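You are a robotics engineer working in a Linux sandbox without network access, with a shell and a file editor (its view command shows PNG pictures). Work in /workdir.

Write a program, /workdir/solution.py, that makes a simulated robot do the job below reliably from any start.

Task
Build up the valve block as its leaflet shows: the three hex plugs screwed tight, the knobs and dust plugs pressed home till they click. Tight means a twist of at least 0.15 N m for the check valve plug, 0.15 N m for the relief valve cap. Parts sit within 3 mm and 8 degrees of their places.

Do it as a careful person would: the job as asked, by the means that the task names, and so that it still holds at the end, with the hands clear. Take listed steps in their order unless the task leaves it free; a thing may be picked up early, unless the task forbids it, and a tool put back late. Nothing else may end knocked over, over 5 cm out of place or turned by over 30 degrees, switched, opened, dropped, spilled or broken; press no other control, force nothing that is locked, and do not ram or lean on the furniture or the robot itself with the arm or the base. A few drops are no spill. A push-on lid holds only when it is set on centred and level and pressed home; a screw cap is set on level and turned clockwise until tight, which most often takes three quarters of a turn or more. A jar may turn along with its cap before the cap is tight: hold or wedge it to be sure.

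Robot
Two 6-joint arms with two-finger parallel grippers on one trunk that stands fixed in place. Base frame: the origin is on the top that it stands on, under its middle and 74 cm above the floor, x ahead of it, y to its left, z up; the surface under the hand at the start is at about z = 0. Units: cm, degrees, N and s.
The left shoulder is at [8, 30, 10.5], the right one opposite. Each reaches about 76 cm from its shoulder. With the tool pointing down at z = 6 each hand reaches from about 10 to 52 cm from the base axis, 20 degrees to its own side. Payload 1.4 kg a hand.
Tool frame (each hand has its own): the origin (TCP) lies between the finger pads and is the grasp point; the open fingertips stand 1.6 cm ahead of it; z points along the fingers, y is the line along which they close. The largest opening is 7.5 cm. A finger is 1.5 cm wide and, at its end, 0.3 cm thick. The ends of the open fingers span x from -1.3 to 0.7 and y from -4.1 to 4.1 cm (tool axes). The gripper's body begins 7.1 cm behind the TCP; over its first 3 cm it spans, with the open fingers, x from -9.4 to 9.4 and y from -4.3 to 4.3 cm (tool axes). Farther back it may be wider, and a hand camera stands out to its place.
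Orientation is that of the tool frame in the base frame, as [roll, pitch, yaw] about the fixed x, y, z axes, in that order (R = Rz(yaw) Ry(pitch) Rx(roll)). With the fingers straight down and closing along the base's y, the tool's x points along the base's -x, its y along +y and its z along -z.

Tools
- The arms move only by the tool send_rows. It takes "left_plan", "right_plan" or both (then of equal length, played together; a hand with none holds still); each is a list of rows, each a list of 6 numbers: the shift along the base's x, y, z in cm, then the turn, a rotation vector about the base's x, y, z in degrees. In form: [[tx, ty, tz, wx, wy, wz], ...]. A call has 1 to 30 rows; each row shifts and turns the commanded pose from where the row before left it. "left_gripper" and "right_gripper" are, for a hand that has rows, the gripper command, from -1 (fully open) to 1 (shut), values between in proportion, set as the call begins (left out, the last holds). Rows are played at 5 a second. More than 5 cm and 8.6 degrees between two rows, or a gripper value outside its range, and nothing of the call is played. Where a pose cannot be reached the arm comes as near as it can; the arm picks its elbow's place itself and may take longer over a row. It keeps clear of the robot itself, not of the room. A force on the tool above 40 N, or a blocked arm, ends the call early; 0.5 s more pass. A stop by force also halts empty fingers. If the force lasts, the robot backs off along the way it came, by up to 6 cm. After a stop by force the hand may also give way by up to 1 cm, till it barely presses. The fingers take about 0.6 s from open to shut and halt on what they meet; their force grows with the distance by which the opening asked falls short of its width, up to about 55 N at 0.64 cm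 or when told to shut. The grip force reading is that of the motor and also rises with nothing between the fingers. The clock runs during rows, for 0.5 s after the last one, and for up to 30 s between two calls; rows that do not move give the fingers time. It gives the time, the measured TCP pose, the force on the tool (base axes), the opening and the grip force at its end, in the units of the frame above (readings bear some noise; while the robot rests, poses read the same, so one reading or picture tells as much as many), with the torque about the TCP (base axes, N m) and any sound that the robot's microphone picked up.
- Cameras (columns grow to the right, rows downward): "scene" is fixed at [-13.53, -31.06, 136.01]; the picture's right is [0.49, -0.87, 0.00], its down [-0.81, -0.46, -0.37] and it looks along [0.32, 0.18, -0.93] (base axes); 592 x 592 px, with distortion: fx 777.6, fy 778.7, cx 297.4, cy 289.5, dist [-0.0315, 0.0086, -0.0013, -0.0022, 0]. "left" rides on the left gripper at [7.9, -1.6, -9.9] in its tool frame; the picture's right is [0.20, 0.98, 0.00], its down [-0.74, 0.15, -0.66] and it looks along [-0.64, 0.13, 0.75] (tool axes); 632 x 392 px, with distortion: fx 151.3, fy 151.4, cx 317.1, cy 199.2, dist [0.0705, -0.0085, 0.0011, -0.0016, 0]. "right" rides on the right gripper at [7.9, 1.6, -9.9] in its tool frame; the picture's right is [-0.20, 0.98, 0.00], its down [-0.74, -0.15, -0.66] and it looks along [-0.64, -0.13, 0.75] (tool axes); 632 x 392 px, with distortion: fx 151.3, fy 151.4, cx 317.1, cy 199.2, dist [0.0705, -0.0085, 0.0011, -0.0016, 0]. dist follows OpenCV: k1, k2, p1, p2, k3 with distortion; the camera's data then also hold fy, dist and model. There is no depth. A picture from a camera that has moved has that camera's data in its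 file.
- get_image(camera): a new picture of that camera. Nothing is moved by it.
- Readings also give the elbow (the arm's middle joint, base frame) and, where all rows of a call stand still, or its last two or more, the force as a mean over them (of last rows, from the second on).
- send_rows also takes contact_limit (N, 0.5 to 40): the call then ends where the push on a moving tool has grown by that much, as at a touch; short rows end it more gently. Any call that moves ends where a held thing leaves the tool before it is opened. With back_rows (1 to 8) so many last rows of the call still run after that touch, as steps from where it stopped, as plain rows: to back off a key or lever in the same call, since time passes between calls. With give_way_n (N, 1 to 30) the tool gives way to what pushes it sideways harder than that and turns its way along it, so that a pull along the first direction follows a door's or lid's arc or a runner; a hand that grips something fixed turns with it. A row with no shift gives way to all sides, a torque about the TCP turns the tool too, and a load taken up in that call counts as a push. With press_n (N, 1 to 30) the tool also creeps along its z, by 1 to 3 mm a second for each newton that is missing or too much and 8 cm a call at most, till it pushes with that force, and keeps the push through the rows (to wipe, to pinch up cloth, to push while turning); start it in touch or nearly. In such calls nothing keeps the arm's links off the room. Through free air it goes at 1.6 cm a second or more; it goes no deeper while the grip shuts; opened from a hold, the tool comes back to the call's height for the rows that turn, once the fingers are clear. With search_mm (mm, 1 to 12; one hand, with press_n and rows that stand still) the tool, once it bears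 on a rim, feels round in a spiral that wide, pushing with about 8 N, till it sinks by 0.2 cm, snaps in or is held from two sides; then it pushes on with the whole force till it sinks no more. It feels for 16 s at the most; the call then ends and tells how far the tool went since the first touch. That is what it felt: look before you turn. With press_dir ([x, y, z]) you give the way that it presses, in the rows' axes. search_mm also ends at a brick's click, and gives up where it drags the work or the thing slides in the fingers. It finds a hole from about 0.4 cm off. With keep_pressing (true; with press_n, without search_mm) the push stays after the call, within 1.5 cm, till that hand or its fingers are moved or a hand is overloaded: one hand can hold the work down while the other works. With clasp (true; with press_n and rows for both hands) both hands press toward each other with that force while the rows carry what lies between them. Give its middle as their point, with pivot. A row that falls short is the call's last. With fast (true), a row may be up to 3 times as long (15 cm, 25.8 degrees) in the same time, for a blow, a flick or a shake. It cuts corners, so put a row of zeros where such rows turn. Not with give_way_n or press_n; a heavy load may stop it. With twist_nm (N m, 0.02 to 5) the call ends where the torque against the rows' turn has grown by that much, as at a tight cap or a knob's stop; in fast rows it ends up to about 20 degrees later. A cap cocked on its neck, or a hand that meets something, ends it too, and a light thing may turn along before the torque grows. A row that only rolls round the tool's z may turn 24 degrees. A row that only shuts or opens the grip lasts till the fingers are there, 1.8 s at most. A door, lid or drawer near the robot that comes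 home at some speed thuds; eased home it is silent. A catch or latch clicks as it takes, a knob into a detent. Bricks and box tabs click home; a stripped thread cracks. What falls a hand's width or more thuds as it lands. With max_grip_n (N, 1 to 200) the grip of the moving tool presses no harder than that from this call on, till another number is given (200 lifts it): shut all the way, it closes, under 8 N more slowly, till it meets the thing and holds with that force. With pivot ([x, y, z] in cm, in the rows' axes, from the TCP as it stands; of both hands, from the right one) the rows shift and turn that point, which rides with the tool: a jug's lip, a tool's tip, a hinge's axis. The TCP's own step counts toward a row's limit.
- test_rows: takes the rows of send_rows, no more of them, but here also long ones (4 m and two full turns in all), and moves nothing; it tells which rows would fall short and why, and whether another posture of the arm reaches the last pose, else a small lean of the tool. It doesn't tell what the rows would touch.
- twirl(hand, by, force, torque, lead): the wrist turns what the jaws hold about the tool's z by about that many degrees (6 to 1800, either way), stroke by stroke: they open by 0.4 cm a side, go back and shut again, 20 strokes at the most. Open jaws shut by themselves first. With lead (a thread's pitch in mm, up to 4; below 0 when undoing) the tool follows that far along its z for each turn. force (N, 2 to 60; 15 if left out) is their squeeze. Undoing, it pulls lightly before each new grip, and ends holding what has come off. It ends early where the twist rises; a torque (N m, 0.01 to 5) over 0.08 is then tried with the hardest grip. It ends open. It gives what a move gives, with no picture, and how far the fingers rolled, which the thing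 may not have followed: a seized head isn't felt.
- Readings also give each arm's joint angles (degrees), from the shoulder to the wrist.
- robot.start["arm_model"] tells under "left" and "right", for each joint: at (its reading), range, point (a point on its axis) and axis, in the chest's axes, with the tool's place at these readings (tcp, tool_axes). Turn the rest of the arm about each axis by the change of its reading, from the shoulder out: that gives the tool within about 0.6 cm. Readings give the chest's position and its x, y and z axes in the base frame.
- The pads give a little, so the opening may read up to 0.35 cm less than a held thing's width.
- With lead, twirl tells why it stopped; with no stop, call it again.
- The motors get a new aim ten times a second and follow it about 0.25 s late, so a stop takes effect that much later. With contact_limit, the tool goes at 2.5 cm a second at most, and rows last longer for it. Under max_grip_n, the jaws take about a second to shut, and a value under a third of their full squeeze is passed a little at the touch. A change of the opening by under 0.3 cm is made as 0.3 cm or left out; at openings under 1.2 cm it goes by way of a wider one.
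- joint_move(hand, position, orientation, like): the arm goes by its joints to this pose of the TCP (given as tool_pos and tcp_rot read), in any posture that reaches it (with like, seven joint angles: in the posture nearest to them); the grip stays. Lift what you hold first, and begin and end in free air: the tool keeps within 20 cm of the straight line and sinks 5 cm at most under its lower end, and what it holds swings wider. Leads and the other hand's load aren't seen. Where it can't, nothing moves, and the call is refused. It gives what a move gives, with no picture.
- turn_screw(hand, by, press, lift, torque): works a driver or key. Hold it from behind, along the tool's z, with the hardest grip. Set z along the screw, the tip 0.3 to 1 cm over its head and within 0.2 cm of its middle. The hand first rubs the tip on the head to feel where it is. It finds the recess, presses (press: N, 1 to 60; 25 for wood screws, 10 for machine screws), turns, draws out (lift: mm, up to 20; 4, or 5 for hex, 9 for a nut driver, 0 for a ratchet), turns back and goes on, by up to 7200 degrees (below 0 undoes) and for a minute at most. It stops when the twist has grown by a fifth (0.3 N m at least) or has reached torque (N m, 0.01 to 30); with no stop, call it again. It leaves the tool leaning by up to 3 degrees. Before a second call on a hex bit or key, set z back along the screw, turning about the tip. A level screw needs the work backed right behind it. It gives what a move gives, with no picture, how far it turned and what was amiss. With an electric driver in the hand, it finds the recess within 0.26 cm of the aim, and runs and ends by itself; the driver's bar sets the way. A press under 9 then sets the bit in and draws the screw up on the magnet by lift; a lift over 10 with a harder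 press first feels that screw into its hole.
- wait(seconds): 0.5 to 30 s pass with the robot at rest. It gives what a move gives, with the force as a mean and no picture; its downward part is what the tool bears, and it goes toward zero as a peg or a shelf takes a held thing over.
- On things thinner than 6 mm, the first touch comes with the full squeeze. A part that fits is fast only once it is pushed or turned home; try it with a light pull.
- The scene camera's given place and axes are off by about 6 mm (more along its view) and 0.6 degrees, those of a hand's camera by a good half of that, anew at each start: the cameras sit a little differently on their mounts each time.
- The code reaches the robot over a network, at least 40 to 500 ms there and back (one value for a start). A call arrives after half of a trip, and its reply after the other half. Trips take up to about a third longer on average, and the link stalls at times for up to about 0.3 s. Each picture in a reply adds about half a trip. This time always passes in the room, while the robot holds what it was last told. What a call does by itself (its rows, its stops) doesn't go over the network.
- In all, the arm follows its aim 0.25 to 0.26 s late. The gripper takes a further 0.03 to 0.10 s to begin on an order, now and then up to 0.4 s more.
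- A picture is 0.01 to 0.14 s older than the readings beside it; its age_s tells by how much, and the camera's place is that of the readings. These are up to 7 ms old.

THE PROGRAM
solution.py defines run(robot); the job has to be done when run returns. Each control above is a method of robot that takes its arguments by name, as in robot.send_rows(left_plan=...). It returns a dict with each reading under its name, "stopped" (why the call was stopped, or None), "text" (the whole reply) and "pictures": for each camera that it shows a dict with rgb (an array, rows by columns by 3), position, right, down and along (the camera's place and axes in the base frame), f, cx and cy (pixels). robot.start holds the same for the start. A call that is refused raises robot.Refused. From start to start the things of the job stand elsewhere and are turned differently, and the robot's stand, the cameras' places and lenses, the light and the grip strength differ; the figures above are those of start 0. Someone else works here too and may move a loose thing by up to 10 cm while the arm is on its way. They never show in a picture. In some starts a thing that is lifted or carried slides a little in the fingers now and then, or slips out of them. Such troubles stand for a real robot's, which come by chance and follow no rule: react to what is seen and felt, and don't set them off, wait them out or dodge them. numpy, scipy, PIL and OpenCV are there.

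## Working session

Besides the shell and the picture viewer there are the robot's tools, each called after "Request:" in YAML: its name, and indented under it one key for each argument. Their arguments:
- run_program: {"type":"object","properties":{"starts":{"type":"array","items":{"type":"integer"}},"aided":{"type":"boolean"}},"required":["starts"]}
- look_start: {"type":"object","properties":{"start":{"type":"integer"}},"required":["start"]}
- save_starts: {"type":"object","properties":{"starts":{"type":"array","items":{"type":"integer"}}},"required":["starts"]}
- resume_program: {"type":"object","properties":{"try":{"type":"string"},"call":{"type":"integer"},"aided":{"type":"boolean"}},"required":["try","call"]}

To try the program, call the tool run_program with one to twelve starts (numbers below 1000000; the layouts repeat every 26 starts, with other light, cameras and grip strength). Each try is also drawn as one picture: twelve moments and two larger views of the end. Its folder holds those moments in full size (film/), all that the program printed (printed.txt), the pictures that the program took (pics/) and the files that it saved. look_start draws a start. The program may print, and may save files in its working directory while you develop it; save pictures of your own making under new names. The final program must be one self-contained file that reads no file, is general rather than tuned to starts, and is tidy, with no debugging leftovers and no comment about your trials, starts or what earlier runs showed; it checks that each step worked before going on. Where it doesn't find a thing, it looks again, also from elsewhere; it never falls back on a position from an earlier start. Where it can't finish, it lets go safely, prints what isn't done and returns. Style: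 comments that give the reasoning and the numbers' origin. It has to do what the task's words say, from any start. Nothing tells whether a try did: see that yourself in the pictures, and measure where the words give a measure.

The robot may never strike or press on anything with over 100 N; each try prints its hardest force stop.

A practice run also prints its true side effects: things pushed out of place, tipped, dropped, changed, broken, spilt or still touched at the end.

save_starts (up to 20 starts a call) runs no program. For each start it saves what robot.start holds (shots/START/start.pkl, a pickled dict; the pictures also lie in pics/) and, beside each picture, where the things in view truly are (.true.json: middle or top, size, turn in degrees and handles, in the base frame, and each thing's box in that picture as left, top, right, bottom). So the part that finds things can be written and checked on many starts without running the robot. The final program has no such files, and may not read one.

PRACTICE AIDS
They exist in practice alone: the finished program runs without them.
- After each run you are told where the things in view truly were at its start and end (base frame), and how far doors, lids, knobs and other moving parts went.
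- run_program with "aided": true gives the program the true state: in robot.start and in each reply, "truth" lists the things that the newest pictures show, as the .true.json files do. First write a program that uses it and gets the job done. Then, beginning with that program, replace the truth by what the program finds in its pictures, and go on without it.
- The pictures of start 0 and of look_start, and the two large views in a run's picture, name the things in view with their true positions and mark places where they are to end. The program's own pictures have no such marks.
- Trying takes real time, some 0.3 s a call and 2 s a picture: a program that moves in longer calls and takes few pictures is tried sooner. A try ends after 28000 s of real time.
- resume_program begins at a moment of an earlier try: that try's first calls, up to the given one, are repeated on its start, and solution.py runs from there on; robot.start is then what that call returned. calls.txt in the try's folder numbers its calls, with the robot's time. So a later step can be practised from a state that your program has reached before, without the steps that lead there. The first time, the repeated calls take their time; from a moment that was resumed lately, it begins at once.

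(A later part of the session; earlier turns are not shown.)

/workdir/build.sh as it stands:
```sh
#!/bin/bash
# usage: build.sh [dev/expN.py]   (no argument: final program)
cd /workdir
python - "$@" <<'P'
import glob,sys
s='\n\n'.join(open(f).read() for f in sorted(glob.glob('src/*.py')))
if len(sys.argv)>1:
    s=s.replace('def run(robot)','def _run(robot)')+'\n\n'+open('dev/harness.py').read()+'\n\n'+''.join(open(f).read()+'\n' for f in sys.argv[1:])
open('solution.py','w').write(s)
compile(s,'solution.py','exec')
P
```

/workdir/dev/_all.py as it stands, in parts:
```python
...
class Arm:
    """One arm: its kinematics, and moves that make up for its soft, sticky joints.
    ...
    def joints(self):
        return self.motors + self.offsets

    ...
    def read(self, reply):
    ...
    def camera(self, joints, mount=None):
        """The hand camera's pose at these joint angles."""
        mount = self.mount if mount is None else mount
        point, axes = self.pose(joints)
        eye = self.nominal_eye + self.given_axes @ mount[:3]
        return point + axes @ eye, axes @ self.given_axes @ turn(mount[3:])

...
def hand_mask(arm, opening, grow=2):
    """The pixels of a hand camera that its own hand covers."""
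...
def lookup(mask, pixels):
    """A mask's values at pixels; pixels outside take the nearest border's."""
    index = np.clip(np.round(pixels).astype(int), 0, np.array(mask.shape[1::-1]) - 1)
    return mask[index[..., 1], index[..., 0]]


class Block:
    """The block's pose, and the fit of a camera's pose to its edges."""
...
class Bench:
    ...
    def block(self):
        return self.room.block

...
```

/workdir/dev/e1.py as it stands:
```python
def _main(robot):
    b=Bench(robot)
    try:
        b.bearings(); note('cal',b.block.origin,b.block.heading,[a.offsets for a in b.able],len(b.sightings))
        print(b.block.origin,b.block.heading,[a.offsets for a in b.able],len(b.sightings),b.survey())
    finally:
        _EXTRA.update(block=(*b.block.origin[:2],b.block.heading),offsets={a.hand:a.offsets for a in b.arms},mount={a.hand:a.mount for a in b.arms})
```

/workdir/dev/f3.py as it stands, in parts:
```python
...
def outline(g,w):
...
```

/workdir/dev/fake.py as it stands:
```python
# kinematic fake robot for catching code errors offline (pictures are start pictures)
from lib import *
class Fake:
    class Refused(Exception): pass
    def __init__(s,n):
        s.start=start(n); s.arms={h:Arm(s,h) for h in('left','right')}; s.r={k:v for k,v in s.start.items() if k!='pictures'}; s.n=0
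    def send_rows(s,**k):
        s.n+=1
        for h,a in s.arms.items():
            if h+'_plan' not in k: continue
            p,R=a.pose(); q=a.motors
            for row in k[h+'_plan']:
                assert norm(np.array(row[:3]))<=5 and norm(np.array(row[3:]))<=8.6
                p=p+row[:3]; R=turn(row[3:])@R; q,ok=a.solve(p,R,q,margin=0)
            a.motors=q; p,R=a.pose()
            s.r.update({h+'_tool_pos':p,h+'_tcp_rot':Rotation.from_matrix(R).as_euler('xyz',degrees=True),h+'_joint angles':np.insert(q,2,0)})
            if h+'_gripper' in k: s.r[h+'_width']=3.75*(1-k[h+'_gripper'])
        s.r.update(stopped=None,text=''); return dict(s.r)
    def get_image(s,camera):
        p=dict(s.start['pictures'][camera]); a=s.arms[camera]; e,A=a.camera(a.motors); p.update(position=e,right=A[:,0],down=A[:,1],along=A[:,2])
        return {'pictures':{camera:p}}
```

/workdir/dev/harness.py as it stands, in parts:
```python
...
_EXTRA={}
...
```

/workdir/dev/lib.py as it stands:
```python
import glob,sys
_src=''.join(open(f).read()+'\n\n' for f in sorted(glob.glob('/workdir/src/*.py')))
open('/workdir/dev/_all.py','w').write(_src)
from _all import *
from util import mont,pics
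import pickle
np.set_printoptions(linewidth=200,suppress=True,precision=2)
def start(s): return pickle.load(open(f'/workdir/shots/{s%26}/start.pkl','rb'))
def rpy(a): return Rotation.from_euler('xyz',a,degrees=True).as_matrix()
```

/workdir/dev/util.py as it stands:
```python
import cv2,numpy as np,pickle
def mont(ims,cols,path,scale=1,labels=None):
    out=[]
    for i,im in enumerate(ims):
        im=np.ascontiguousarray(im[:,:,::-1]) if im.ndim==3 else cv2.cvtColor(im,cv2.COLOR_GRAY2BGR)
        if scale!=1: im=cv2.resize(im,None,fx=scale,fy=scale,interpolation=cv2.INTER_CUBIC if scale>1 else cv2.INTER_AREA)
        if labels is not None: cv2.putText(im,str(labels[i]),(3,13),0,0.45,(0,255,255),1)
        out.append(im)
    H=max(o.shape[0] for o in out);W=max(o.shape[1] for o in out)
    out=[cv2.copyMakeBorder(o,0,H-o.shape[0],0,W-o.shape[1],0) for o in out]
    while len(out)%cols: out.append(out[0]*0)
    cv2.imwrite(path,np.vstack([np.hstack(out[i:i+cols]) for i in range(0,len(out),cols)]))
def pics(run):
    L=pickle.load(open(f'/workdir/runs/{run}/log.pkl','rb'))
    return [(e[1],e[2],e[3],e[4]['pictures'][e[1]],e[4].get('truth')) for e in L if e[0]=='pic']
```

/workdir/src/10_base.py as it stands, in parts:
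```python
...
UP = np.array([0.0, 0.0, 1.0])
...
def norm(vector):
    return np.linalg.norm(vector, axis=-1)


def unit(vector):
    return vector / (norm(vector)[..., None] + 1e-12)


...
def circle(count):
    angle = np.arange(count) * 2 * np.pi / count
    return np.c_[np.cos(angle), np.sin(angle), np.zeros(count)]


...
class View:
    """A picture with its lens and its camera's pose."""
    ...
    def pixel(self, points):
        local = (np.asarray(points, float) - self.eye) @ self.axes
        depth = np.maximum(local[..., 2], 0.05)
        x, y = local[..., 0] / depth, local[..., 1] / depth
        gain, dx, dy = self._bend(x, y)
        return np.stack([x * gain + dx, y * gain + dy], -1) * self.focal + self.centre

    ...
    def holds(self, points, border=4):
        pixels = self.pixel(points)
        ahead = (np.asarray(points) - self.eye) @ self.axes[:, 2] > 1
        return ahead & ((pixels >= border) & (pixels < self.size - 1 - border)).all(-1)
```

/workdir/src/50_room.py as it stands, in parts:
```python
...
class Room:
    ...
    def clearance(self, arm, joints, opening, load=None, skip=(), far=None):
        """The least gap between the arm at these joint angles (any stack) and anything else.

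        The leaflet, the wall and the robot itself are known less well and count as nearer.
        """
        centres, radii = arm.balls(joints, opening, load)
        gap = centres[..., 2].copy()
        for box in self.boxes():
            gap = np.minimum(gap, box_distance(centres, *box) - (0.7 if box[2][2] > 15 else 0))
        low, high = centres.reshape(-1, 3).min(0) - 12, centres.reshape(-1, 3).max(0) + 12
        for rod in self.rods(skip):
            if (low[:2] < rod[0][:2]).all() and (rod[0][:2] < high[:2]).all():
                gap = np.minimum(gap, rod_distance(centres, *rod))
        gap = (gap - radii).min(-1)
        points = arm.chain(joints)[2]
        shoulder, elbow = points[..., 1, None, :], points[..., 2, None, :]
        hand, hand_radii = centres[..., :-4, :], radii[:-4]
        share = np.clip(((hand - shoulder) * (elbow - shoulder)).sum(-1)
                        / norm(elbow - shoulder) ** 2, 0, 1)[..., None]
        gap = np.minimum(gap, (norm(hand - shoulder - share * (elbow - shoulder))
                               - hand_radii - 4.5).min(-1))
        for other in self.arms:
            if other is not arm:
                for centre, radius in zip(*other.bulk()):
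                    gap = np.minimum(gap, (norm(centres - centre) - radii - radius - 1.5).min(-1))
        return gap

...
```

```bash
cd /workdir/dev; cat >> lib.py <<'E'
import os
class Run:
    def __init__(s,name):
        if isinstance(name,tuple): name=f'{name[0]:03d}_start{name[1]}'
        s.name=name; s.dir=f'/workdir/runs/{name}'; s.__dict__.update(pickle.load(open(s.dir+'/log.pkl','rb')))
        s.files=[f for f in sorted(os.listdir(s.dir+'/pics'),key=lambda f:int(f.split('_')[0])) if f.endswith('.png') and not f.startswith('000_')]
        s.picrep=[e for e in s.log if e[0]=='get_image']
        s.arms={h:Arm(s,h) for h in('left','right')}
        if 'offsets' in s.extra:
            for h,a in s.arms.items(): a.offsets=s.extra['offsets'][h]; a.mount=s.extra['mount'][h]
            s.block=Block(*s.extra['block'])
        s.vd={v['number']:v for v in s.views}
    def rgb(s,n): return np.ascontiguousarray(cv2.imread(s.dir+'/pics/'+s.files[n-1])[:,:,::-1])
    def view(s,n,final=True):
        p=dict(list(s.picrep[n-1][2]['pictures'].values())[0]); p['rgb']=s.rgb(n); v=View(p); v.number=n
        if n in s.vd:
            d=s.vd[n]; v.arm=s.arms[d['hand']]; v.motors=d['motors']; v.opening=d['opening']; v.truth=d['truth']
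            v.eye,v.axes=v.arm.camera(v.motors+v.arm.offsets) if final else (d['eye'],d['axes'])
        return v
E
cat > a.py <<'E'
from lib import *
r=Run('009_start0')
print(r.log[-1][2]['text']); print(np.array(r.log[-1][1]['left_plan']).shape)
for n,k,q in r.log[-8:]:
    if n=='send_rows': print(list(k),q['left_joint angles'],len(k.get('left_plan',[])))
r=Run('009_start12'); print(len(r.files),len(r.picrep))
mont([r.rgb(n) for n in range(19,27)],3,'../v/a.png',1,range(19,27))
E
python a.py
```

```text
time: 67.5
left_tool_pos: [11.5, 18.86, 15.94]
left_tcp_rot: [155.9, 2.6, 28.3]
left_wrist_force: [1.1, -1.0, 2.5]
left_mean force: [0.91, -0.62, 1.45]
left_torque: [-0.04, 0.04, 0.02]
left_width: 7.49
left_grasp_force: 0.1
left_joint angles: [98.3, -50.6, 0.0, 128.7, 80.8, 102.2, -55.2]
left_elbow: [8.7, 48.2, 27.22]
right_tool_pos: [23.39, -28.15, 22.75]
right_tcp_rot: [-179.3, 21.2, -166.1]
right_wrist_force: [1.2, 0.9, 1.4]
right_mean force: [0.73, 0.68, 1.51]
right_torque: [-0.04, -0.08, -0.05]
right_width: 7.46
right_grasp_force: 0.0
right_joint angles: [5.8, -24.9, 0.0, 99.5, 84.3, 87.8, -7.6]
right_elbow: [-3.09, -30.91, 34.39]
left joints allow a turn about the tool's z of: [40.0, -210.0]
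chest position: [0.02, -0.01, 10.49]
chest axes: [[1.0, 0.0, 0.0], [0.0, 1.0, 0.0], [0.0, 0.0, 1.0]]
(28, 6)
['left_gripper', 'left_plan'] [-30.5, -25.9, 0.0, 100.9, 83.9, 90.1, -0.4] 5
['left_gripper', 'left_plan'] [-30.3, -25.9, 0.0, 100.9, 83.9, 90.2, -0.4] 5
['right_plan'] [-30.4, -25.9, 0.0, 100.9, 83.9, 90.2, -0.4] 0
['left_gripper', 'left_plan'] [14.5, -19.7, 0.0, 118.4, 56.3, 80.2, 4.8] 12
['left_gripper', 'left_plan'] [98.3, -50.6, 0.0, 128.7, 80.8, 102.2, -55.2] 28
26 26
```

View /workdir/v/a.png

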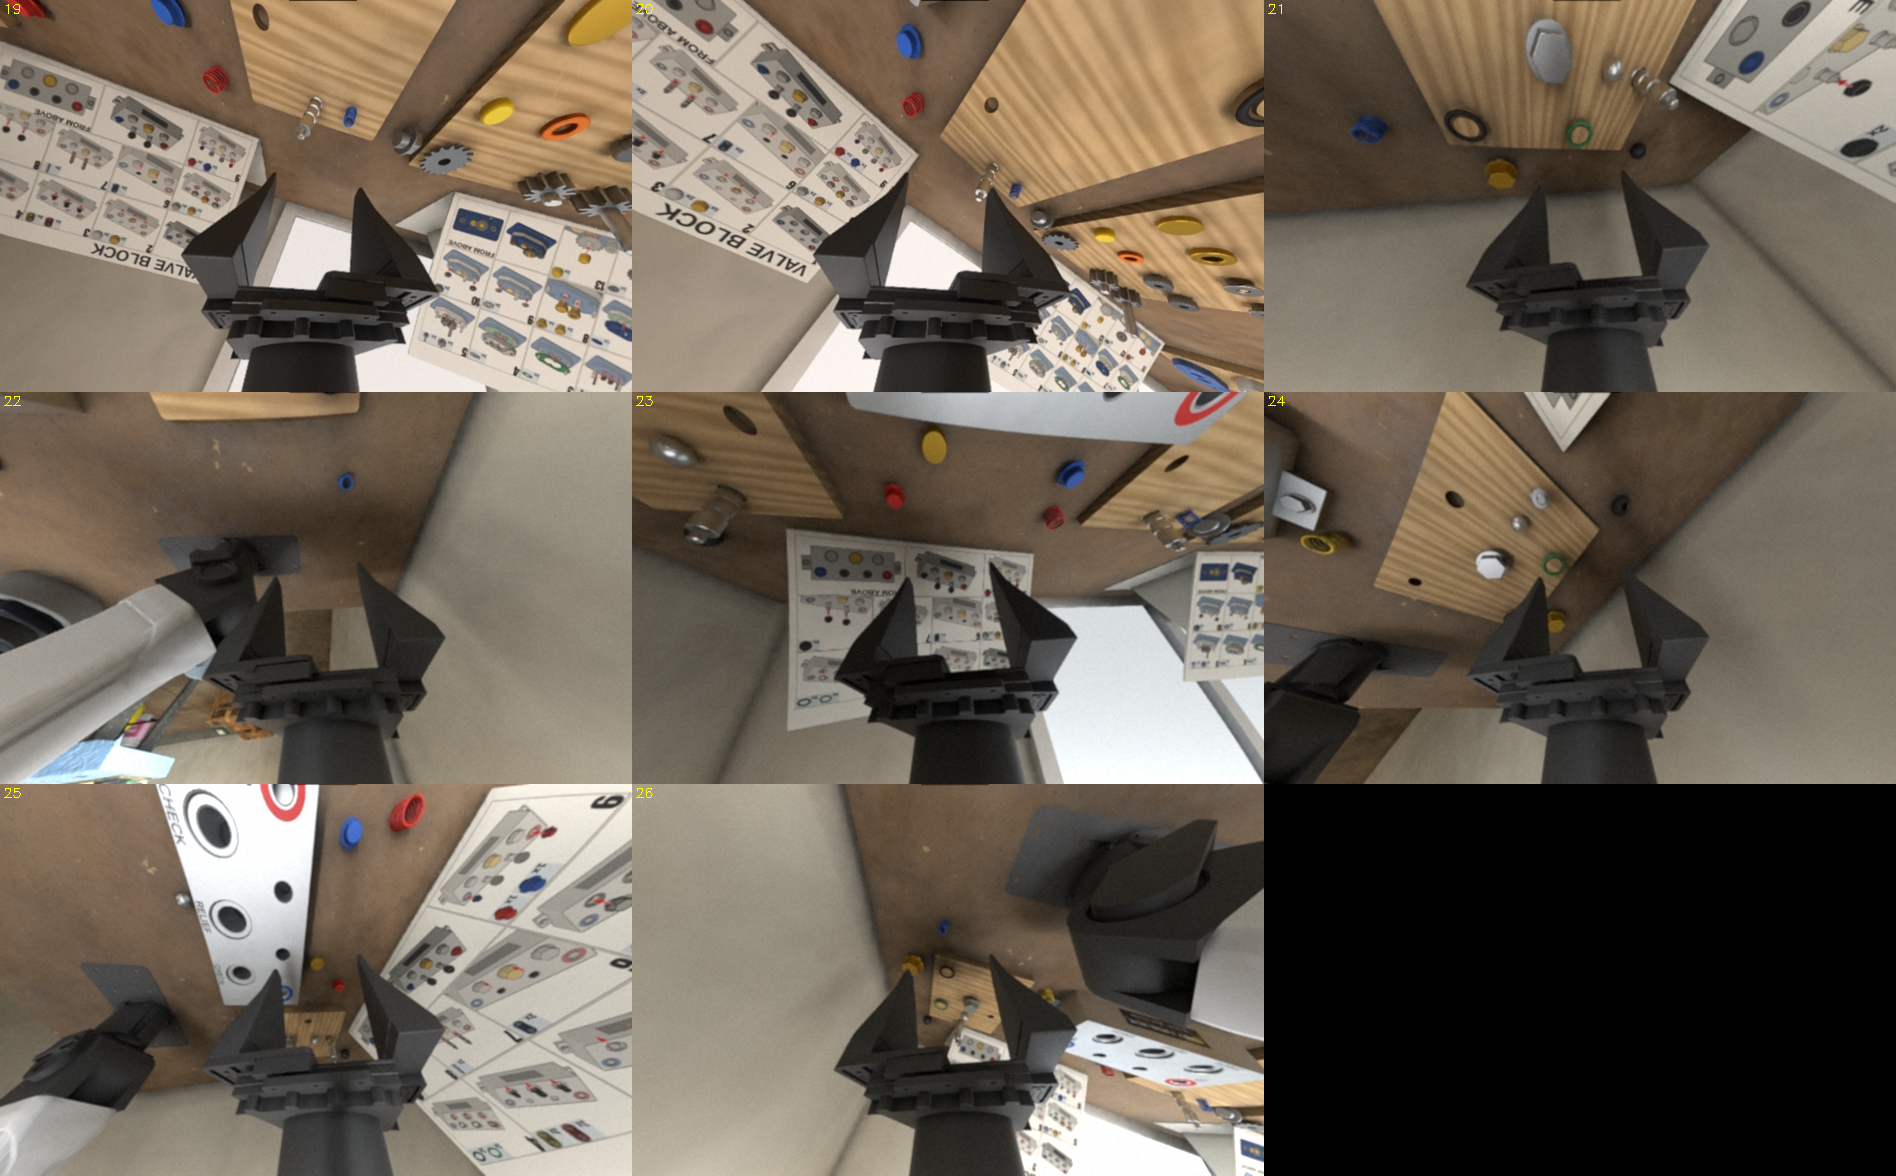

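```bash
cd /workdir/dev; cat >> lib.py <<'E'
def crop(v,p,half=2.6,size=110,up=UP):
    """virtual pinhole view centred on p, world-up upright"""
    z=unit(p-v.eye); x=unit(np.cross(z,up)); y=np.cross(z,x); g=np.linspace(-half,half,size)
    P=p+g[None,:,None]*x+g[:,None,None]*y; px=v.pixel(P).astype(np.float32)
    return cv2.remap(v.rgb,px[...,0],px[...,1],cv2.INTER_CUBIC)
def things(r):
    T=[]
    for d in r.views:
        for t in (d['truth'] or []):
            if not any(t['name']==u['name'] and norm(np.array(t['centre'])-u['centre'])<1 for u in T): T.append(t)
    return T
E
cat > a.py <<'E'
from lib import *
ims=[];lab=[]
for name in ('009_start12','009_start4'):
    r=Run(name); T=things(r); V=[r.view(n) for n in r.vd]; print(len(T),set(t['name'] for t in T))
    for t in T:
        p=np.array(t['centre']); c=[v for v in V if v.holds(p,15) and not lookup(hand_mask(v.arm,v.opening),v.pixel(p))]
        c.sort(key=lambda v:norm(v.eye-p))
        for v in c[:2]:
            im=crop(v,p,size=150); cv2.drawMarker(im,(75,75),(255,0,255),cv2.MARKER_CROSS,7); ims.append(im); lab.append(f"{t['name'][-8:]} {norm(v.eye-p):.0f} t{t['tilt']}")
mont(ims,12,'../v/a.png',1,lab)
E
python a.py
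```

```text
19 {'return spring', 'check valve plug', 'check valve o-ring', 'relief poppet', 'relief valve o-ring', 'dust plug', 'relief spring', 'spool knob', 'steel ball', 'valve spool', 'check spring'}
16 {'return spring', 'check valve plug', 'check valve o-ring', 'relief poppet', 'relief valve o-ring', 'dust plug', 'relief spring', 'spool knob', 'steel ball', 'valve spool', 'check spring'}
```

View /workdir/v/a.png

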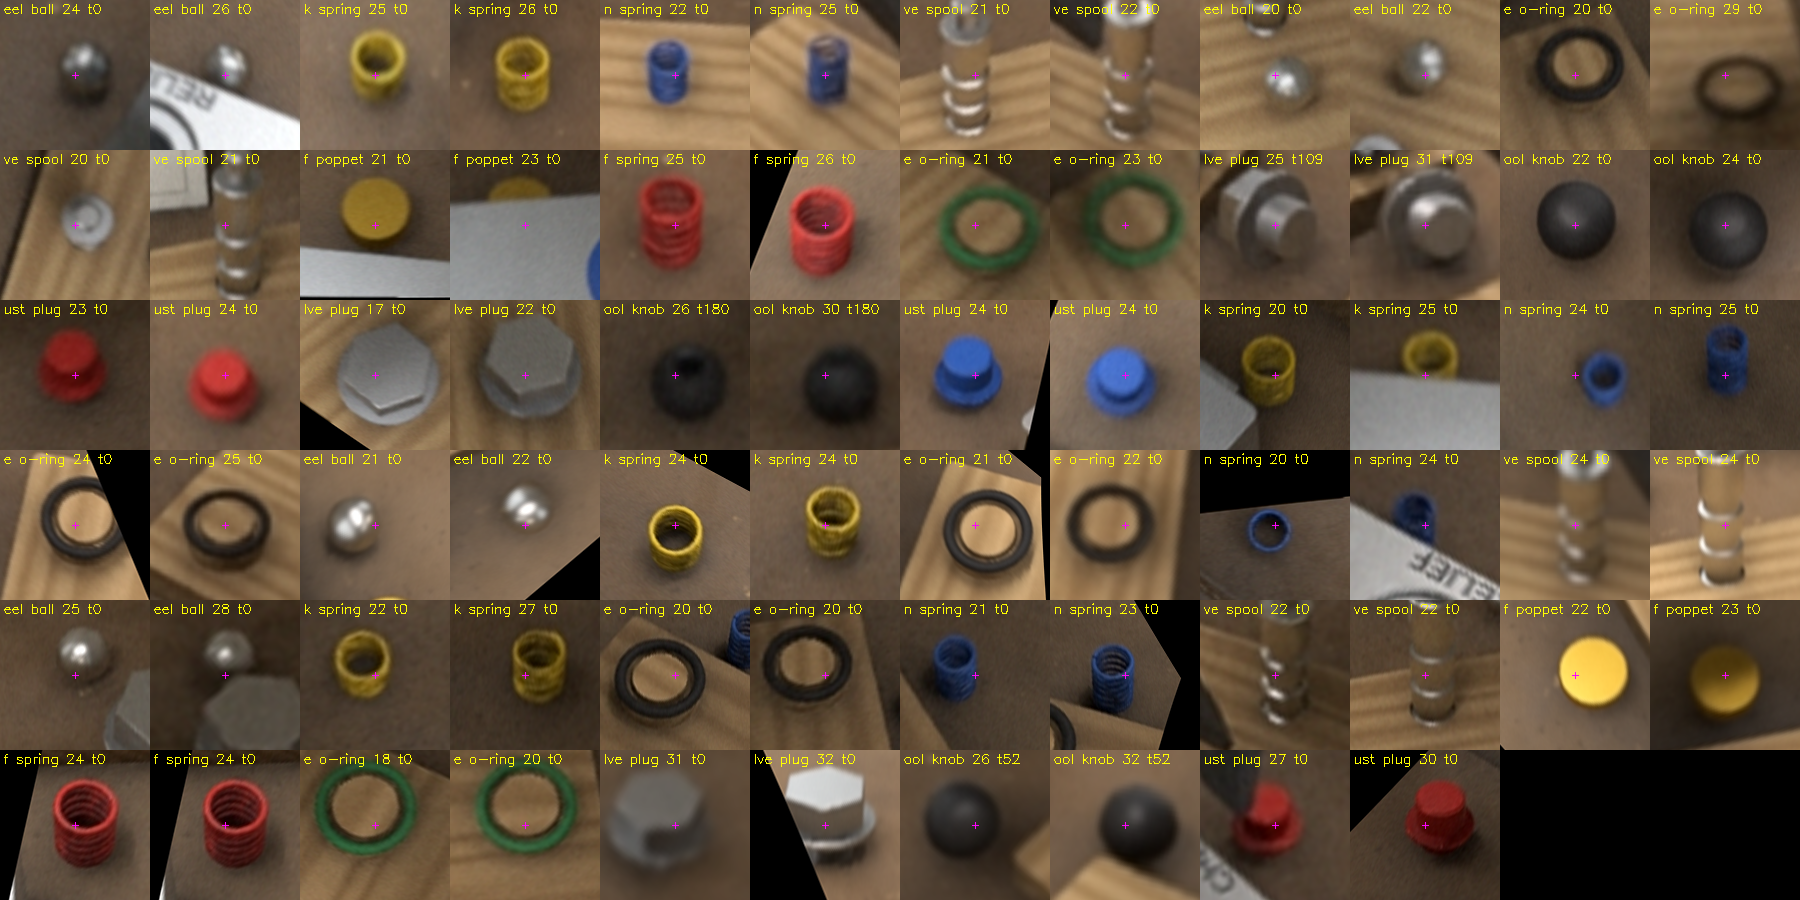

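```bash
cd /workdir; python - <<'E'
p='src/50_room.py'; s=open(p).read()
s=s.replace('''        for other in self.arms:
            if other is not arm:
                for centre''','''        # With the wrist over the arm's own foot, the least error swings the whole arm about.
        gap = np.minimum(gap, norm((points[..., 4, :] - arm.base)[..., :2]) - 8)
        for other in self.arms:
            if other is not arm:
                for centre''')
open(p,'w').write(s)
E
cat >> dev/harness.py <<'E'
_follow=Arm.follow
def _fol(self,path,*a,**k):
    q0=self.joints.copy(); r=_follow(self,path,*a,**k); g=np.asarray(path)[-1]
    _EXTRA.setdefault('moves',[]).append((self.hand,_STATE['calls'],q0,np.asarray(path).copy(),self.joints.copy(),k.get('push',1),k.get('rest',2)))
    return r
Arm.follow=_fol
E
./build.sh dev/e1.py
```

```text
(no output)
```

Request:
run_program:
  starts: [26,27,31,34,41,43,45,50]
  aided: true

```text
start 26: the program ran to its end; ended at 131 s after 60 calls; force stops 0; side effects: none; picture: runs/010_start26/film.png
truly, at the start (base frame, cm): steel ball middle [47.6, 26.6, 1.0], turned 126.0 degrees; check spring middle [39.7, 36.6, 1.0], turned -165.0 degrees; check valve o-ring middle [22.3, 32.2, 2.9], turned -90.0 degrees; return spring middle [32.5, 8.5, 1.1], turned 88.0 degrees; valve spool middle [39.7, 26.0, 4.5], turned -90.0 degrees; steel ball middle [33.1, -23.4, 2.8], turned 1.0 degrees; check spring middle [18.4, 4.3, 1.0], turned 58.0 degrees; check valve o-ring middle [22.3, -32.6, 2.9], turned -90.0 degrees; return spring middle [32.0, -41.7, 1.1], turned 22.0 degrees; valve spool middle [39.7, -26.4, 4.5], turned -90.0 degrees; relief spring middle [18.0, 34.5, 1.4], turned -23.0 degrees; relief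 valve o-ring middle [33.9, -32.6, 2.9], turned -90.0 degrees; check valve plug middle [20.4, 25.1, 3.2], turned -30.0 degrees; spool knob middle [37.7, 14.0, 1.3], turned -94.0 degrees; dust plug middle [30.5, 36.5, 1.2], turned -164.0 degrees; check valve plug middle [32.2, -13.5, 1.7], turned -151.0 degrees
truly, at the end (base frame, cm): check spring middle [39.7, 36.6, 1.0], turned -165.0 degrees; check valve o-ring middle [22.3, 32.2, 2.9], turned -90.0 degrees; valve spool middle [39.7, 26.0, 4.5], turned -90.0 degrees; steel ball middle [33.1, -23.4, 2.8], turned 1.0 degrees; check spring middle [18.4, 4.3, 1.0], turned 58.0 degrees; check valve o-ring middle [22.3, -32.6, 2.9], turned -90.0 degrees; return spring middle [32.0, -41.7, 1.1], turned 22.0 degrees; valve spool middle [39.7, -26.4, 4.5], turned -90.0 degrees; relief poppet middle [26.7, 19.3, 2.7], turned -86.0 degrees; relief spring middle [18.0, 34.5, 1.4], turned -23.0 degrees; relief valve o-ring middle [33.9, -32.6, 2.9], turned -90.0 degrees; check valve plug middle [20.4, 25.1, 3.2], turned -30.0 degrees; spool knob middle [37.7, 14.0, 1.3], turned -94.0 degrees; dust plug middle [30.5, 36.5, 1.2], turned -164.0 degrees; check valve plug middle [32.2, -13.5, 1.7], turned -151.0 degrees; spool knob middle [39.2, -11.9, 1.3], turned 171.0 degrees
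[26.24  0.03  6.55] -0.018988116839487146 [array([ 0.46, -0.05, -0.12,  0.19,  1.82,  7.33]), array([ 0.14,  0.45, -0.87,  0.64,  0.44, -4.47])] 12 (np.int64(1), 1716)
calls 60 pics 27 cpu 4

start 27: the program ran to its end; ended at 0 s after 0 calls; force stops 0; side effects: none; picture: runs/010_start27/film.png
truly, at the start (base frame, cm): steel ball middle [33.0, 6.2, 1.0], turned -57.0 degrees; check spring middle [40.2, 19.7, 1.0], turned -162.0 degrees; check valve o-ring middle [22.3, 37.2, 2.9], turned -90.0 degrees; return spring middle [48.5, 28.2, 1.1], turned -3.0 degrees; valve spool middle [39.7, 31.0, 4.5], turned -90.0 degrees; steel ball middle [21.5, 18.3, 1.0], turned -49.0 degrees; check spring middle [39.0, -27.1, 2.8], turned 141.0 degrees; check valve o-ring middle [21.6, -27.4, 2.9], turned -84.0 degrees; return spring middle [25.8, -37.2, 1.1], turned 1.0 degrees; valve spool middle [38.3, -19.3, 4.5], turned -84.0 degrees; relief poppet middle [40.5, -0.9, 0.9], turned -11.0 degrees; relief spring middle [44.5, 40.7, 1.0], turned -85.0 degrees; relief valve o-ring middle [33.2, -26.1, 2.9], turned -84.0 degrees; check valve plug middle [13.0, -2.2, 1.4], turned -8.0 degrees; spool knob middle [40.0, 15.3, 1.3], turned -89.0 degrees; dust plug middle [13.4, 31.3, 1.2], turned -163.0 degrees
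truly, at the end (base frame, cm): steel ball middle [33.0, 6.2, 1.0], turned -57.0 degrees; check spring middle [40.2, 19.7, 1.0], turned -162.0 degrees; check valve o-ring middle [22.3, 37.2, 2.9], turned -90.0 degrees; return spring middle [48.5, 28.2, 1.1], turned -3.0 degrees; valve spool middle [39.7, 31.0, 4.5], turned -90.0 degrees; steel ball middle [21.5, 18.3, 1.0], turned -49.0 degrees; check spring middle [39.0, -27.1, 2.8], turned 141.0 degrees; check valve o-ring middle [21.6, -27.4, 2.9], turned -84.0 degrees; return spring middle [25.8, -37.2, 1.1], turned 1.0 degrees; valve spool middle [38.3, -19.3, 4.5], turned -84.0 degrees; relief poppet middle [40.5, -0.9, 0.9], turned -11.0 degrees; relief spring middle [44.5, 40.7, 1.0], turned -85.0 degrees; relief valve o-ring middle [33.2, -26.1, 2.9], turned -84.0 degrees; check valve plug middle [13.0, -2.2, 1.4], turned -8.0 degrees; spool knob middle [40.0, 15.3, 1.3], turned -89.0 degrees; dust plug middle [13.4, 31.3, 1.2], turned -163.0 degrees
Traceback (most recent call last):
  File "solution.py", line 1042, in _main
    b.bearings(); note('cal',b.block.origin,b.block.heading,[a.offsets for a in b.able],len(b.sightings))
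    ~~~~~~~~~~^^
  File "solution.py", line 940, in bearings
    self.room.block = found[0]
                      ~~~~~^^^
TypeError: 'NoneType' object is not subscriptable

During handling of the above exception, another exception occurred:

Traceback (most recent call last):
  File "solution.py", line 1027, in run
    try: _main(r)
         ~~~~~^^^
  File "solution.py", line 1045, in _main
    _EXTRA.update(block=(*b.block.origin[:2],b.block.heading),offsets={a.hand:a.offsets for a in b.arms},mount={a.hand:a.mount for a in b.arms})
                          ^^^^^^^^^^^^^^
AttributeError: 'NoneType' object has no attribute 'origin'

calls 0 pics 0 cpu 0

start 31: the program ran to its end; ended at 0 s after 0 calls; force stops 0; side effects: none; picture: runs/010_start31/film.png
truly, at the start (base frame, cm): steel ball middle [36.4, 8.6, 1.0], turned 161.0 degrees; check valve o-ring middle [22.3, 32.2, 2.9], turned -90.0 degrees; return spring middle [33.0, 6.7, 1.1], turned -12.0 degrees; valve spool middle [39.7, 26.0, 4.5], turned -90.0 degrees; steel ball middle [17.9, -22.9, 1.0], turned 175.0 degrees; check spring middle [32.0, -38.3, 1.0], turned -39.0 degrees; check valve o-ring middle [22.3, -32.6, 2.9], turned -90.0 degrees; return spring middle [18.2, -12.3, 1.1], turned 66.0 degrees; valve spool middle [39.7, -26.4, 4.5], turned -90.0 degrees; relief poppet middle [40.1, 1.8, 0.9], turned 73.0 degrees; relief spring middle [43.6, 23.2, 1.4], turned -85.0 degrees; relief valve o-ring middle [33.9, -32.6, 2.9], turned -90.0 degrees; check valve plug middle [14.6, 33.5, 1.4], turned -161.0 degrees; spool knob middle [46.1, 6.9, 1.3], turned 83.0 degrees; dust plug middle [11.9, 10.0, 1.2], turned -127.0 degrees; check valve plug middle [14.9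, -4.2, 1.4], turned -164.0 degrees
truly, at the end (base frame, cm): steel ball middle [36.4, 8.6, 1.0], turned 161.0 degrees; check valve o-ring middle [22.3, 32.2, 2.9], turned -90.0 degrees; return spring middle [33.0, 6.7, 1.1], turned -12.0 degrees; valve spool middle [39.7, 26.0, 4.5], turned -90.0 degrees; steel ball middle [17.9, -22.9, 1.0], turned 175.0 degrees; check spring middle [32.0, -38.3, 1.0], turned -39.0 degrees; check valve o-ring middle [22.3, -32.6, 2.9], turned -90.0 degrees; return spring middle [18.2, -12.3, 1.1], turned 66.0 degrees; valve spool middle [39.7, -26.4, 4.5], turned -90.0 degrees; relief poppet middle [40.1, 1.8, 0.9], turned 73.0 degrees; relief spring middle [43.6, 23.2, 1.4], turned -85.0 degrees; relief valve o-ring middle [33.9, -32.6, 2.9], turned -90.0 degrees; check valve plug middle [14.6, 33.5, 1.4], turned -161.0 degrees; spool knob middle [46.1, 6.9, 1.3], turned 83.0 degrees; dust plug middle [11.9, 10.0, 1.2], turned -127.0 degrees; check valve plug middle [14.9, -4.2, 1.4], turned -164.0 degrees
Traceback (most recent call last):
  File "solution.py", line 1042, in _main
    b.bearings(); note('cal',b.block.origin,b.block.heading,[a.offsets for a in b.able],len(b.sightings))
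    ~~~~~~~~~~^^
  File "solution.py", line 940, in bearings
    self.room.block = found[0]
                      ~~~~~^^^
TypeError: 'NoneType' object is not subscriptable

During handling of the above exception, another exception occurred:

Traceback (most recent call last):
  File "solution.py", line 1027, in run
    try: _main(r)
         ~~~~~^^^
  File "solution.py", line 1045, in _main
    _EXTRA.update(block=(*b.block.origin[:2],b.block.heading),offsets={a.hand:a.offsets for a in b.arms},mount={a.hand:a.mount for a in b.arms})
                          ^^^^^^^^^^^^^^
AttributeError: 'NoneType' object has no attribute 'origin'

calls 0 pics 0 cpu 0

start 34: the program ran to its end; ended at 117 s after 59 calls; force stops 0; side effects: none; picture: runs/010_start34/film.png
truly, at the start (base frame, cm): steel ball middle [36.7, -8.9, 1.0], turned -7.0 degrees; check spring middle [12.9, 18.6, 1.0], turned 158.0 degrees; check valve o-ring middle [22.3, 22.2, 2.9], turned -90.0 degrees; return spring middle [39.1, 20.7, 2.9], turned 142.0 degrees; valve spool middle [39.7, 16.0, 4.5], turned -90.0 degrees; steel ball middle [45.3, -38.6, 1.0], turned -113.0 degrees; check spring middle [41.3, -16.6, 1.0], turned -25.0 degrees; check valve o-ring middle [22.5, -41.7, 2.9], turned -91.0 degrees; return spring middle [23.1, -33.1, 2.9], turned 15.0 degrees; valve spool middle [40.0, -35.6, 4.5], turned -91.0 degrees; relief poppet middle [22.1, 15.6, 2.7], turned -131.0 degrees; relief spring middle [35.5, 3.8, 1.0], turned -22.0 degrees; relief valve o-ring middle [34.1, -41.8, 2.9], turned -91.0 degrees; check valve plug middle [14.7, 9.6, 1.4], turned 68.0 degrees; spool knob middle [45.1, 16.2, 1.3], turned 83.0 degrees; dust plug middle [50.3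, 18.8, 1.2], turned 36.0 degrees
truly, at the end (base frame, cm): steel ball middle [36.7, -8.9, 1.0], turned -7.0 degrees; check spring middle [12.9, 18.6, 1.0], turned 158.0 degrees; check valve o-ring middle [22.3, 22.2, 2.9], turned -90.0 degrees; return spring middle [39.1, 20.7, 2.9], turned 142.0 degrees; valve spool middle [39.7, 16.0, 4.5], turned -90.0 degrees; steel ball middle [45.3, -38.6, 1.0], turned -113.0 degrees; check spring middle [41.3, -16.6, 1.0], turned -25.0 degrees; check valve o-ring middle [22.5, -41.7, 2.9], turned -91.0 degrees; return spring middle [23.1, -33.1, 2.9], turned 15.0 degrees; valve spool middle [40.0, -35.6, 4.5], turned -91.0 degrees; relief poppet middle [22.1, 15.6, 2.7], turned -131.0 degrees; relief spring middle [35.5, 3.8, 1.0], turned -22.0 degrees; check valve plug middle [14.7, 9.6, 1.4], turned 68.0 degrees; spool knob middle [45.1, 16.2, 1.3], turned 83.0 degrees; dust plug middle [50.3, 18.8, 1.2], turned 36.0 degrees; check valve plug middle [17.9, -8.5, 1.4], turned -42.0 degrees
[ 25.8  -10.69   6.55] -0.9934936547373994 [array([-0.77,  0.14, -0.24,  2.18,  0.43, -2.22]), array([ 0.68,  0.01, -0.08, -0.12, -0.07,  2.28])] 12 (np.int64(0), 1727)
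calls 59 pics 26 cpu 4

start 41: the program ran to its end; ended at 148 s after 64 calls; force stops 0; side effects: none; picture: runs/010_start41/film.png
truly, at the start (base frame, cm): steel ball middle [16.4, 25.1, 1.0], turned -49.0 degrees; check spring middle [46.4, 15.5, 1.0], turned -54.0 degrees; check valve o-ring middle [22.3, 22.2, 2.9], turned -90.0 degrees; return spring middle [44.1, 25.4, 1.1], turned -69.0 degrees; valve spool middle [39.7, 16.0, 4.5], turned -90.0 degrees; steel ball middle [12.8, -4.1, 1.0], turned 120.0 degrees; check spring middle [42.0, -24.7, 1.0], turned 160.0 degrees; return spring middle [37.2, -18.9, 1.1], turned 89.0 degrees; valve spool middle [39.7, -36.4, 4.5], turned -90.0 degrees; relief poppet middle [33.6, 5.7, 1.0], turned -20.0 degrees; relief spring middle [38.5, -4.0, 1.4], turned 148.0 degrees; relief valve o-ring middle [33.9, -42.6, 2.9], turned -90.0 degrees; check valve plug middle [14.5, 1.5, 1.4], turned -106.0 degrees; spool knob middle [38.1, 26.9, 1.3], turned -164.0 degrees; dust plug middle [7.6, 10.6, 1.2], turned 113.0 degrees; check valve plug middle [17.2, -19.9, 1.4], turned 135.0 degrees
truly, at the end (base frame, cm): steel ball middle [16.4, 25.1, 1.0], turned -49.0 degrees; check spring middle [46.4, 15.5, 1.0], turned -54.0 degrees; check valve o-ring middle [22.3, 22.2, 2.9], turned -90.0 degrees; return spring middle [44.1, 25.4, 1.1], turned -69.0 degrees; valve spool middle [39.7, 16.0, 4.5], turned -90.0 degrees; steel ball middle [12.8, -4.1, 1.0], turned 120.0 degrees; check spring middle [42.0, -24.7, 1.0], turned 160.0 degrees; check valve o-ring middle [22.3, -42.6, 2.9], turned -90.0 degrees; return spring middle [37.2, -18.9, 1.1], turned 89.0 degrees; valve spool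 middle [39.7, -36.4, 4.5], turned -90.0 degrees; relief poppet middle [33.6, 5.7, 1.0], turned -20.0 degrees; relief spring middle [38.5, -4.0, 1.4], turned 148.0 degrees; relief valve o-ring middle [33.9, -42.6, 2.9], turned -90.0 degrees; check valve plug middle [14.5, 1.5, 1.4], turned -106.0 degrees; spool knob middle [38.1, 26.9, 1.3], turned -164.0 degrees; dust plug middle [7.6, 10.6, 1.2], turned 113.0 degrees
[25.71 -9.65  6.55] 1.3190201735353053 [array([ 0.99, -0.33, -0.3 ,  0.5 , -1.03,  0.75]), array([-1.33,  0.02,  0.35,  3.02,  0.37,  1.3 ])] 12 (np.int64(0), 1723)
calls 64 pics 29 cpu 3

start 43: the program ran to its end; ended at 123 s after 63 calls; force stops 0; side effects: none; picture: runs/010_start43/film.png
truly, at the start (base frame, cm): steel ball middle [33.0, -4.6, 1.0], turned -149.0 degrees; check spring middle [16.4, 6.8, 1.0], turned 85.0 degrees; check valve o-ring middle [21.8, 35.4, 2.9], turned -97.0 degrees; return spring middle [33.7, 27.2, 2.9], turned 63.0 degrees; valve spool middle [38.4, 27.2, 4.5], turned -97.0 degrees; steel ball middle [45.6, -12.6, 1.0], turned 72.0 degrees; check spring middle [15.2, -9.5, 1.0], turned 148.0 degrees; check valve o-ring middle [22.3, -32.6, 2.9], turned -90.0 degrees; return spring middle [34.9, -27.3, 2.9], turned -78.0 degrees; valve spool middle [39.7, -26.4, 4.5], turned -90.0 degrees; relief poppet middle [14.1, 25.7, 0.9], turned 27.0 degrees; relief spring middle [20.5, 22.2, 3.2], turned 22.0 degrees; relief valve o-ring middle [33.9, -32.6, 2.9], turned -90.0 degrees; check valve plug middle [27.9, 33.2, 3.2], turned 21.0 degrees; spool knob middle [39.1, 7.5, 1.3], turned -136.0 degrees; dust plug middle [15.7, 14.1, 1.2], turned 61.0 degrees
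truly, at the end (base frame, cm): steel ball middle [33.0, -4.6, 1.0], turned -149.0 degrees; check spring middle [16.4, 6.8, 1.0], turned 85.0 degrees; check valve o-ring middle [21.8, 35.4, 2.9], turned -97.0 degrees; return spring middle [33.7, 27.2, 2.9], turned 63.0 degrees; valve spool middle [38.4, 27.2, 4.5], turned -97.0 degrees; steel ball middle [45.6, -12.6, 1.0], turned 72.0 degrees; check spring middle [15.2, -9.5, 1.0], turned 148.0 degrees; check valve o-ring middle [22.3, -32.6, 2.9], turned -90.0 degrees; return spring middle [34.9, -27.3, 2.9], turned -78.0 degrees; valve spool middle [39.7, -26.4, 4.5], turned -90.0 degrees; relief poppet middle [14.1, 25.7, 0.9], turned 27.0 degrees; relief spring middle [20.5, 22.2, 3.2], turned 22.0 degrees; relief valve o-ring middle [33.9, -32.6, 2.9], turned -90.0 degrees; check valve plug middle [27.9, 33.2, 3.2], turned 21.0 degrees; spool knob middle [39.1, 7.5, 1.3], turned -136.0 degrees; dust plug middle [15.7, 14.1, 1.2], turned 61.0 degrees
[24.54 -0.53  6.55] -1.4129220317301625 [array([-0.39,  0.62,  0.81,  4.98,  1.12, -2.73]), array([ 1.41,  0.42, -0.29,  2.55,  0.99, -0.7 ])] 12 (np.int64(0), 1720)
calls 63 pics 29 cpu 4

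start 45: the program ran to its end; ended at 119 s after 61 calls; force stops 0; side effects: none; picture: runs/010_start45/film.png
truly, at the start (base frame, cm): check spring middle [31.5, 15.4, 1.0], turned 162.0 degrees; check valve o-ring middle [16.5, 33.6, 2.9], turned -89.0 degrees; return spring middle [35.4, 14.0, 1.1], turned 105.0 degrees; valve spool middle [34.0, 27.7, 4.5], turned -89.0 degrees; steel ball middle [37.7, -19.2, 2.8], turned 145.0 degrees; check spring middle [42.3, -13.0, 1.0], turned 76.0 degrees; check valve o-ring middle [22.3, -32.6, 2.9], turned -90.0 degrees; return spring middle [18.2, 1.3, 1.1], turned 164.0 degrees; valve spool middle [39.7, -26.4, 4.5], turned -90.0 degrees; relief poppet middle [40.1, 9.7, 0.9], turned -16.0 degrees; relief spring middle [21.8, 14.7, 1.4], turned -141.0 degrees; relief valve o-ring middle [33.9, -32.6, 2.9], turned -90.0 degrees; check valve plug middle [37.8, 36.3, 1.5], turned -42.0 degrees; spool knob middle [17.1, 12.2, 1.3], turned -35.0 degrees; dust plug middle [45.1, 31.3, 1.2], turned -91.0 degrees; check valve plug middle [13.9, -8.9, 1.4], turned -127.0 degrees
truly, at the end (base frame, cm): steel ball middle [20.6, 23.6, 2.8], turned -69.0 degrees; check spring middle [31.5, 15.4, 1.0], turned 162.0 degrees; check valve o-ring middle [16.5, 33.6, 2.9], turned -89.0 degrees; return spring middle [35.4, 14.0, 1.1], turned 105.0 degrees; valve spool middle [34.0, 27.7, 4.5], turned -89.0 degrees; steel ball middle [37.7, -19.2, 2.8], turned 145.0 degrees; check spring middle [42.3, -13.0, 1.0], turned 76.0 degrees; check valve o-ring middle [22.3, -32.6, 2.9], turned -90.0 degrees; return spring middle [18.2, 1.3, 1.1], turned 164.0 degrees; valve spool middle [39.7, -26.4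, 4.5], turned -90.0 degrees; relief poppet middle [40.1, 9.7, 0.9], turned -16.0 degrees; relief spring middle [21.8, 14.7, 1.4], turned -141.0 degrees; check valve plug middle [37.8, 36.3, 1.5], turned -42.0 degrees; spool knob middle [17.1, 12.2, 1.3], turned -35.0 degrees; dust plug middle [45.1, 31.3, 1.2], turned -91.0 degrees; check valve plug middle [13.9, -8.9, 1.4], turned -127.0 degrees
[25.99  0.31  6.55] 2.825726562219403 [array([ 3.27, -0.14, -0.27, -2.66,  1.31, -5.03]), array([-1.34,  0.33, -0.12,  3.6 ,  2.16,  2.67])] 12 (np.int64(3), 1719)
calls 61 pics 28 cpu 4

start 50: the program ran to its end; ended at 123 s after 60 calls; force stops 0; side effects: none; picture: runs/010_start50/film.png
truly, at the start (base frame, cm): steel ball middle [33.8, -6.1, 1.0], turned -151.0 degrees; check spring middle [41.7, 7.4, 1.0], turned -104.0 degrees; check valve o-ring middle [22.7, 27.4, 2.9], turned -92.0 degrees; return spring middle [40.4, -6.0, 1.1], turned -17.0 degrees; valve spool middle [39.9, 20.7, 4.5], turned -92.0 degrees; steel ball middle [33.3, -20.5, 1.0], turned 113.0 degrees; check spring middle [43.6, -37.8, 1.0], turned -69.0 degrees; check valve o-ring middle [22.3, -37.6, 2.9], turned -90.0 degrees; return spring middle [12.7, -17.7, 1.1], turned -36.0 degrees; valve spool middle [39.7, -31.4, 4.5], turned -90.0 degrees; relief poppet middle [32.6, 10.7, 1.0], turned 99.0 degrees; relief spring middle [43.3, 30.8, 1.0], turned 138.0 degrees; relief valve o-ring middle [33.9, -37.6, 2.9], turned -90.0 degrees; check valve plug middle [17.4, 16.5, 1.4], turned -76.0 degrees; spool knob middle [39.0, 15.7, 3.1], turned -27.0 degrees; dust plug middle [17.4, 35.3, 1.2], turned -168.0 degrees
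truly, at the end (base frame, cm): steel ball middle [33.8, -6.1, 1.0], turned -151.0 degrees; check spring middle [41.7, 7.4, 1.0], turned -104.0 degrees; check valve o-ring middle [22.7, 27.4, 2.9], turned -92.0 degrees; return spring middle [40.4, -6.0, 1.1], turned -17.0 degrees; valve spool middle [39.9, 20.7, 4.5], turned -92.0 degrees; steel ball middle [33.3, -20.5, 1.0], turned 113.0 degrees; check spring middle [43.6, -37.8, 1.0], turned -69.0 degrees; check valve o-ring middle [22.3, -37.6, 2.9], turned -90.0 degrees; return spring middle [12.7, -17.7, 1.1], turned -36.0 degrees; valve spool middle [39.7, -31.4, 4.5], turned -90.0 degrees; relief poppet middle [32.6, 10.7, 1.0], turned 99.0 degrees; relief spring middle [43.3, 30.8, 1.0], turned 138.0 degrees; relief valve o-ring middle [33.9, -37.6, 2.9], turned -90.0 degrees; check valve plug middle [17.4, 16.5, 1.4], turned -76.0 degrees; spool knob middle [39.0, 15.7, 3.1], turned -27.0 degrees; dust plug middle [17.4, 35.3, 1.2], turned -168.0 degrees
[26.53 -4.68  6.55] 1.8467421606423957 [array([ 1.27,  0.2 , -0.69, -1.46, -0.47,  0.54]), array([-0.96,  0.12, -0.05,  1.71,  1.32, -0.31])] 12 (np.int64(5), 1720)
calls 60 pics 27 cpu 3
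```

```bash
cd /workdir/dev; cat > a.py <<'E'
from lib import *
ims=[]
for s in (27,31): ims.append(cv2.resize(cv2.imread(f'../runs/010_start{s}/pics/000_scene.png')[:,:,::-1],(392,392)))
ims=[np.hstack(ims)[:,76:708]]
for s,ns in ((43,(5,8,15,17)),(45,(5,8,15,17))):
    r=Run((10,s)); T=things(r)
    for n in ns:
        v=r.view(n); im=v.rgb.copy()
        for t in T:
            p=np.array(t['centre'])
            if v.holds(p): cv2.drawMarker(im,tuple(v.pixel(p).round().astype(int).tolist()),(255,0,255),cv2.MARKER_CROSS,9)
        for p in v.pixel(r.block.outline.points): cv2.circle(im,tuple(p.round().astype(int).tolist()),0,(0,255,0))
        ims.append(im)
mont(ims,3,'../v/a.png')
for s in (26,34,41,43,45,50):
    r=Run((10,s)); print(s,[r.extra['mount'][h][:3] for h in ('left','right')])
E=np.array([np.r_[(e[4]-e[3][-1])*np.sign(e[3][-1]-(e[3][-2] if len(e[3])>1 else e[2]))] for s in (26,34,41,43,45,50) for e in Run((10,s)).extra['moves'] if e[6]==4]); print(len(E),E.mean(0),E.std(0),np.abs(E).max(0))
E
python a.py
```

```text
26 [array([-0.19,  0.35,  0.13]), array([-0.22, -0.01,  0.3 ])]
34 [array([ 0.37,  0.1 , -0.4 ]), array([-0.33, -0.01,  0.09])]
41 [array([0.12, 0.06, 0.55]), array([-0.29,  0.13,  0.21])]
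43 [array([ 0.26,  0.22, -0.18]), array([-0.35, -0.04,  0.14])]
45 [array([ 0.32, -0.15, -0.38]), array([0.16, 0.04, 1.28])]
50 [array([0.16, 0.21, 0.3 ]), array([-0.18, -0.25,  0.62])]
130 [-0.16  0.26 -0.03 -0.05 -0.03  0.03] [0.42 0.42 0.53 0.47 0.43 0.47] [2.39 1.3  2.04 1.49 1.73 2.22]
```

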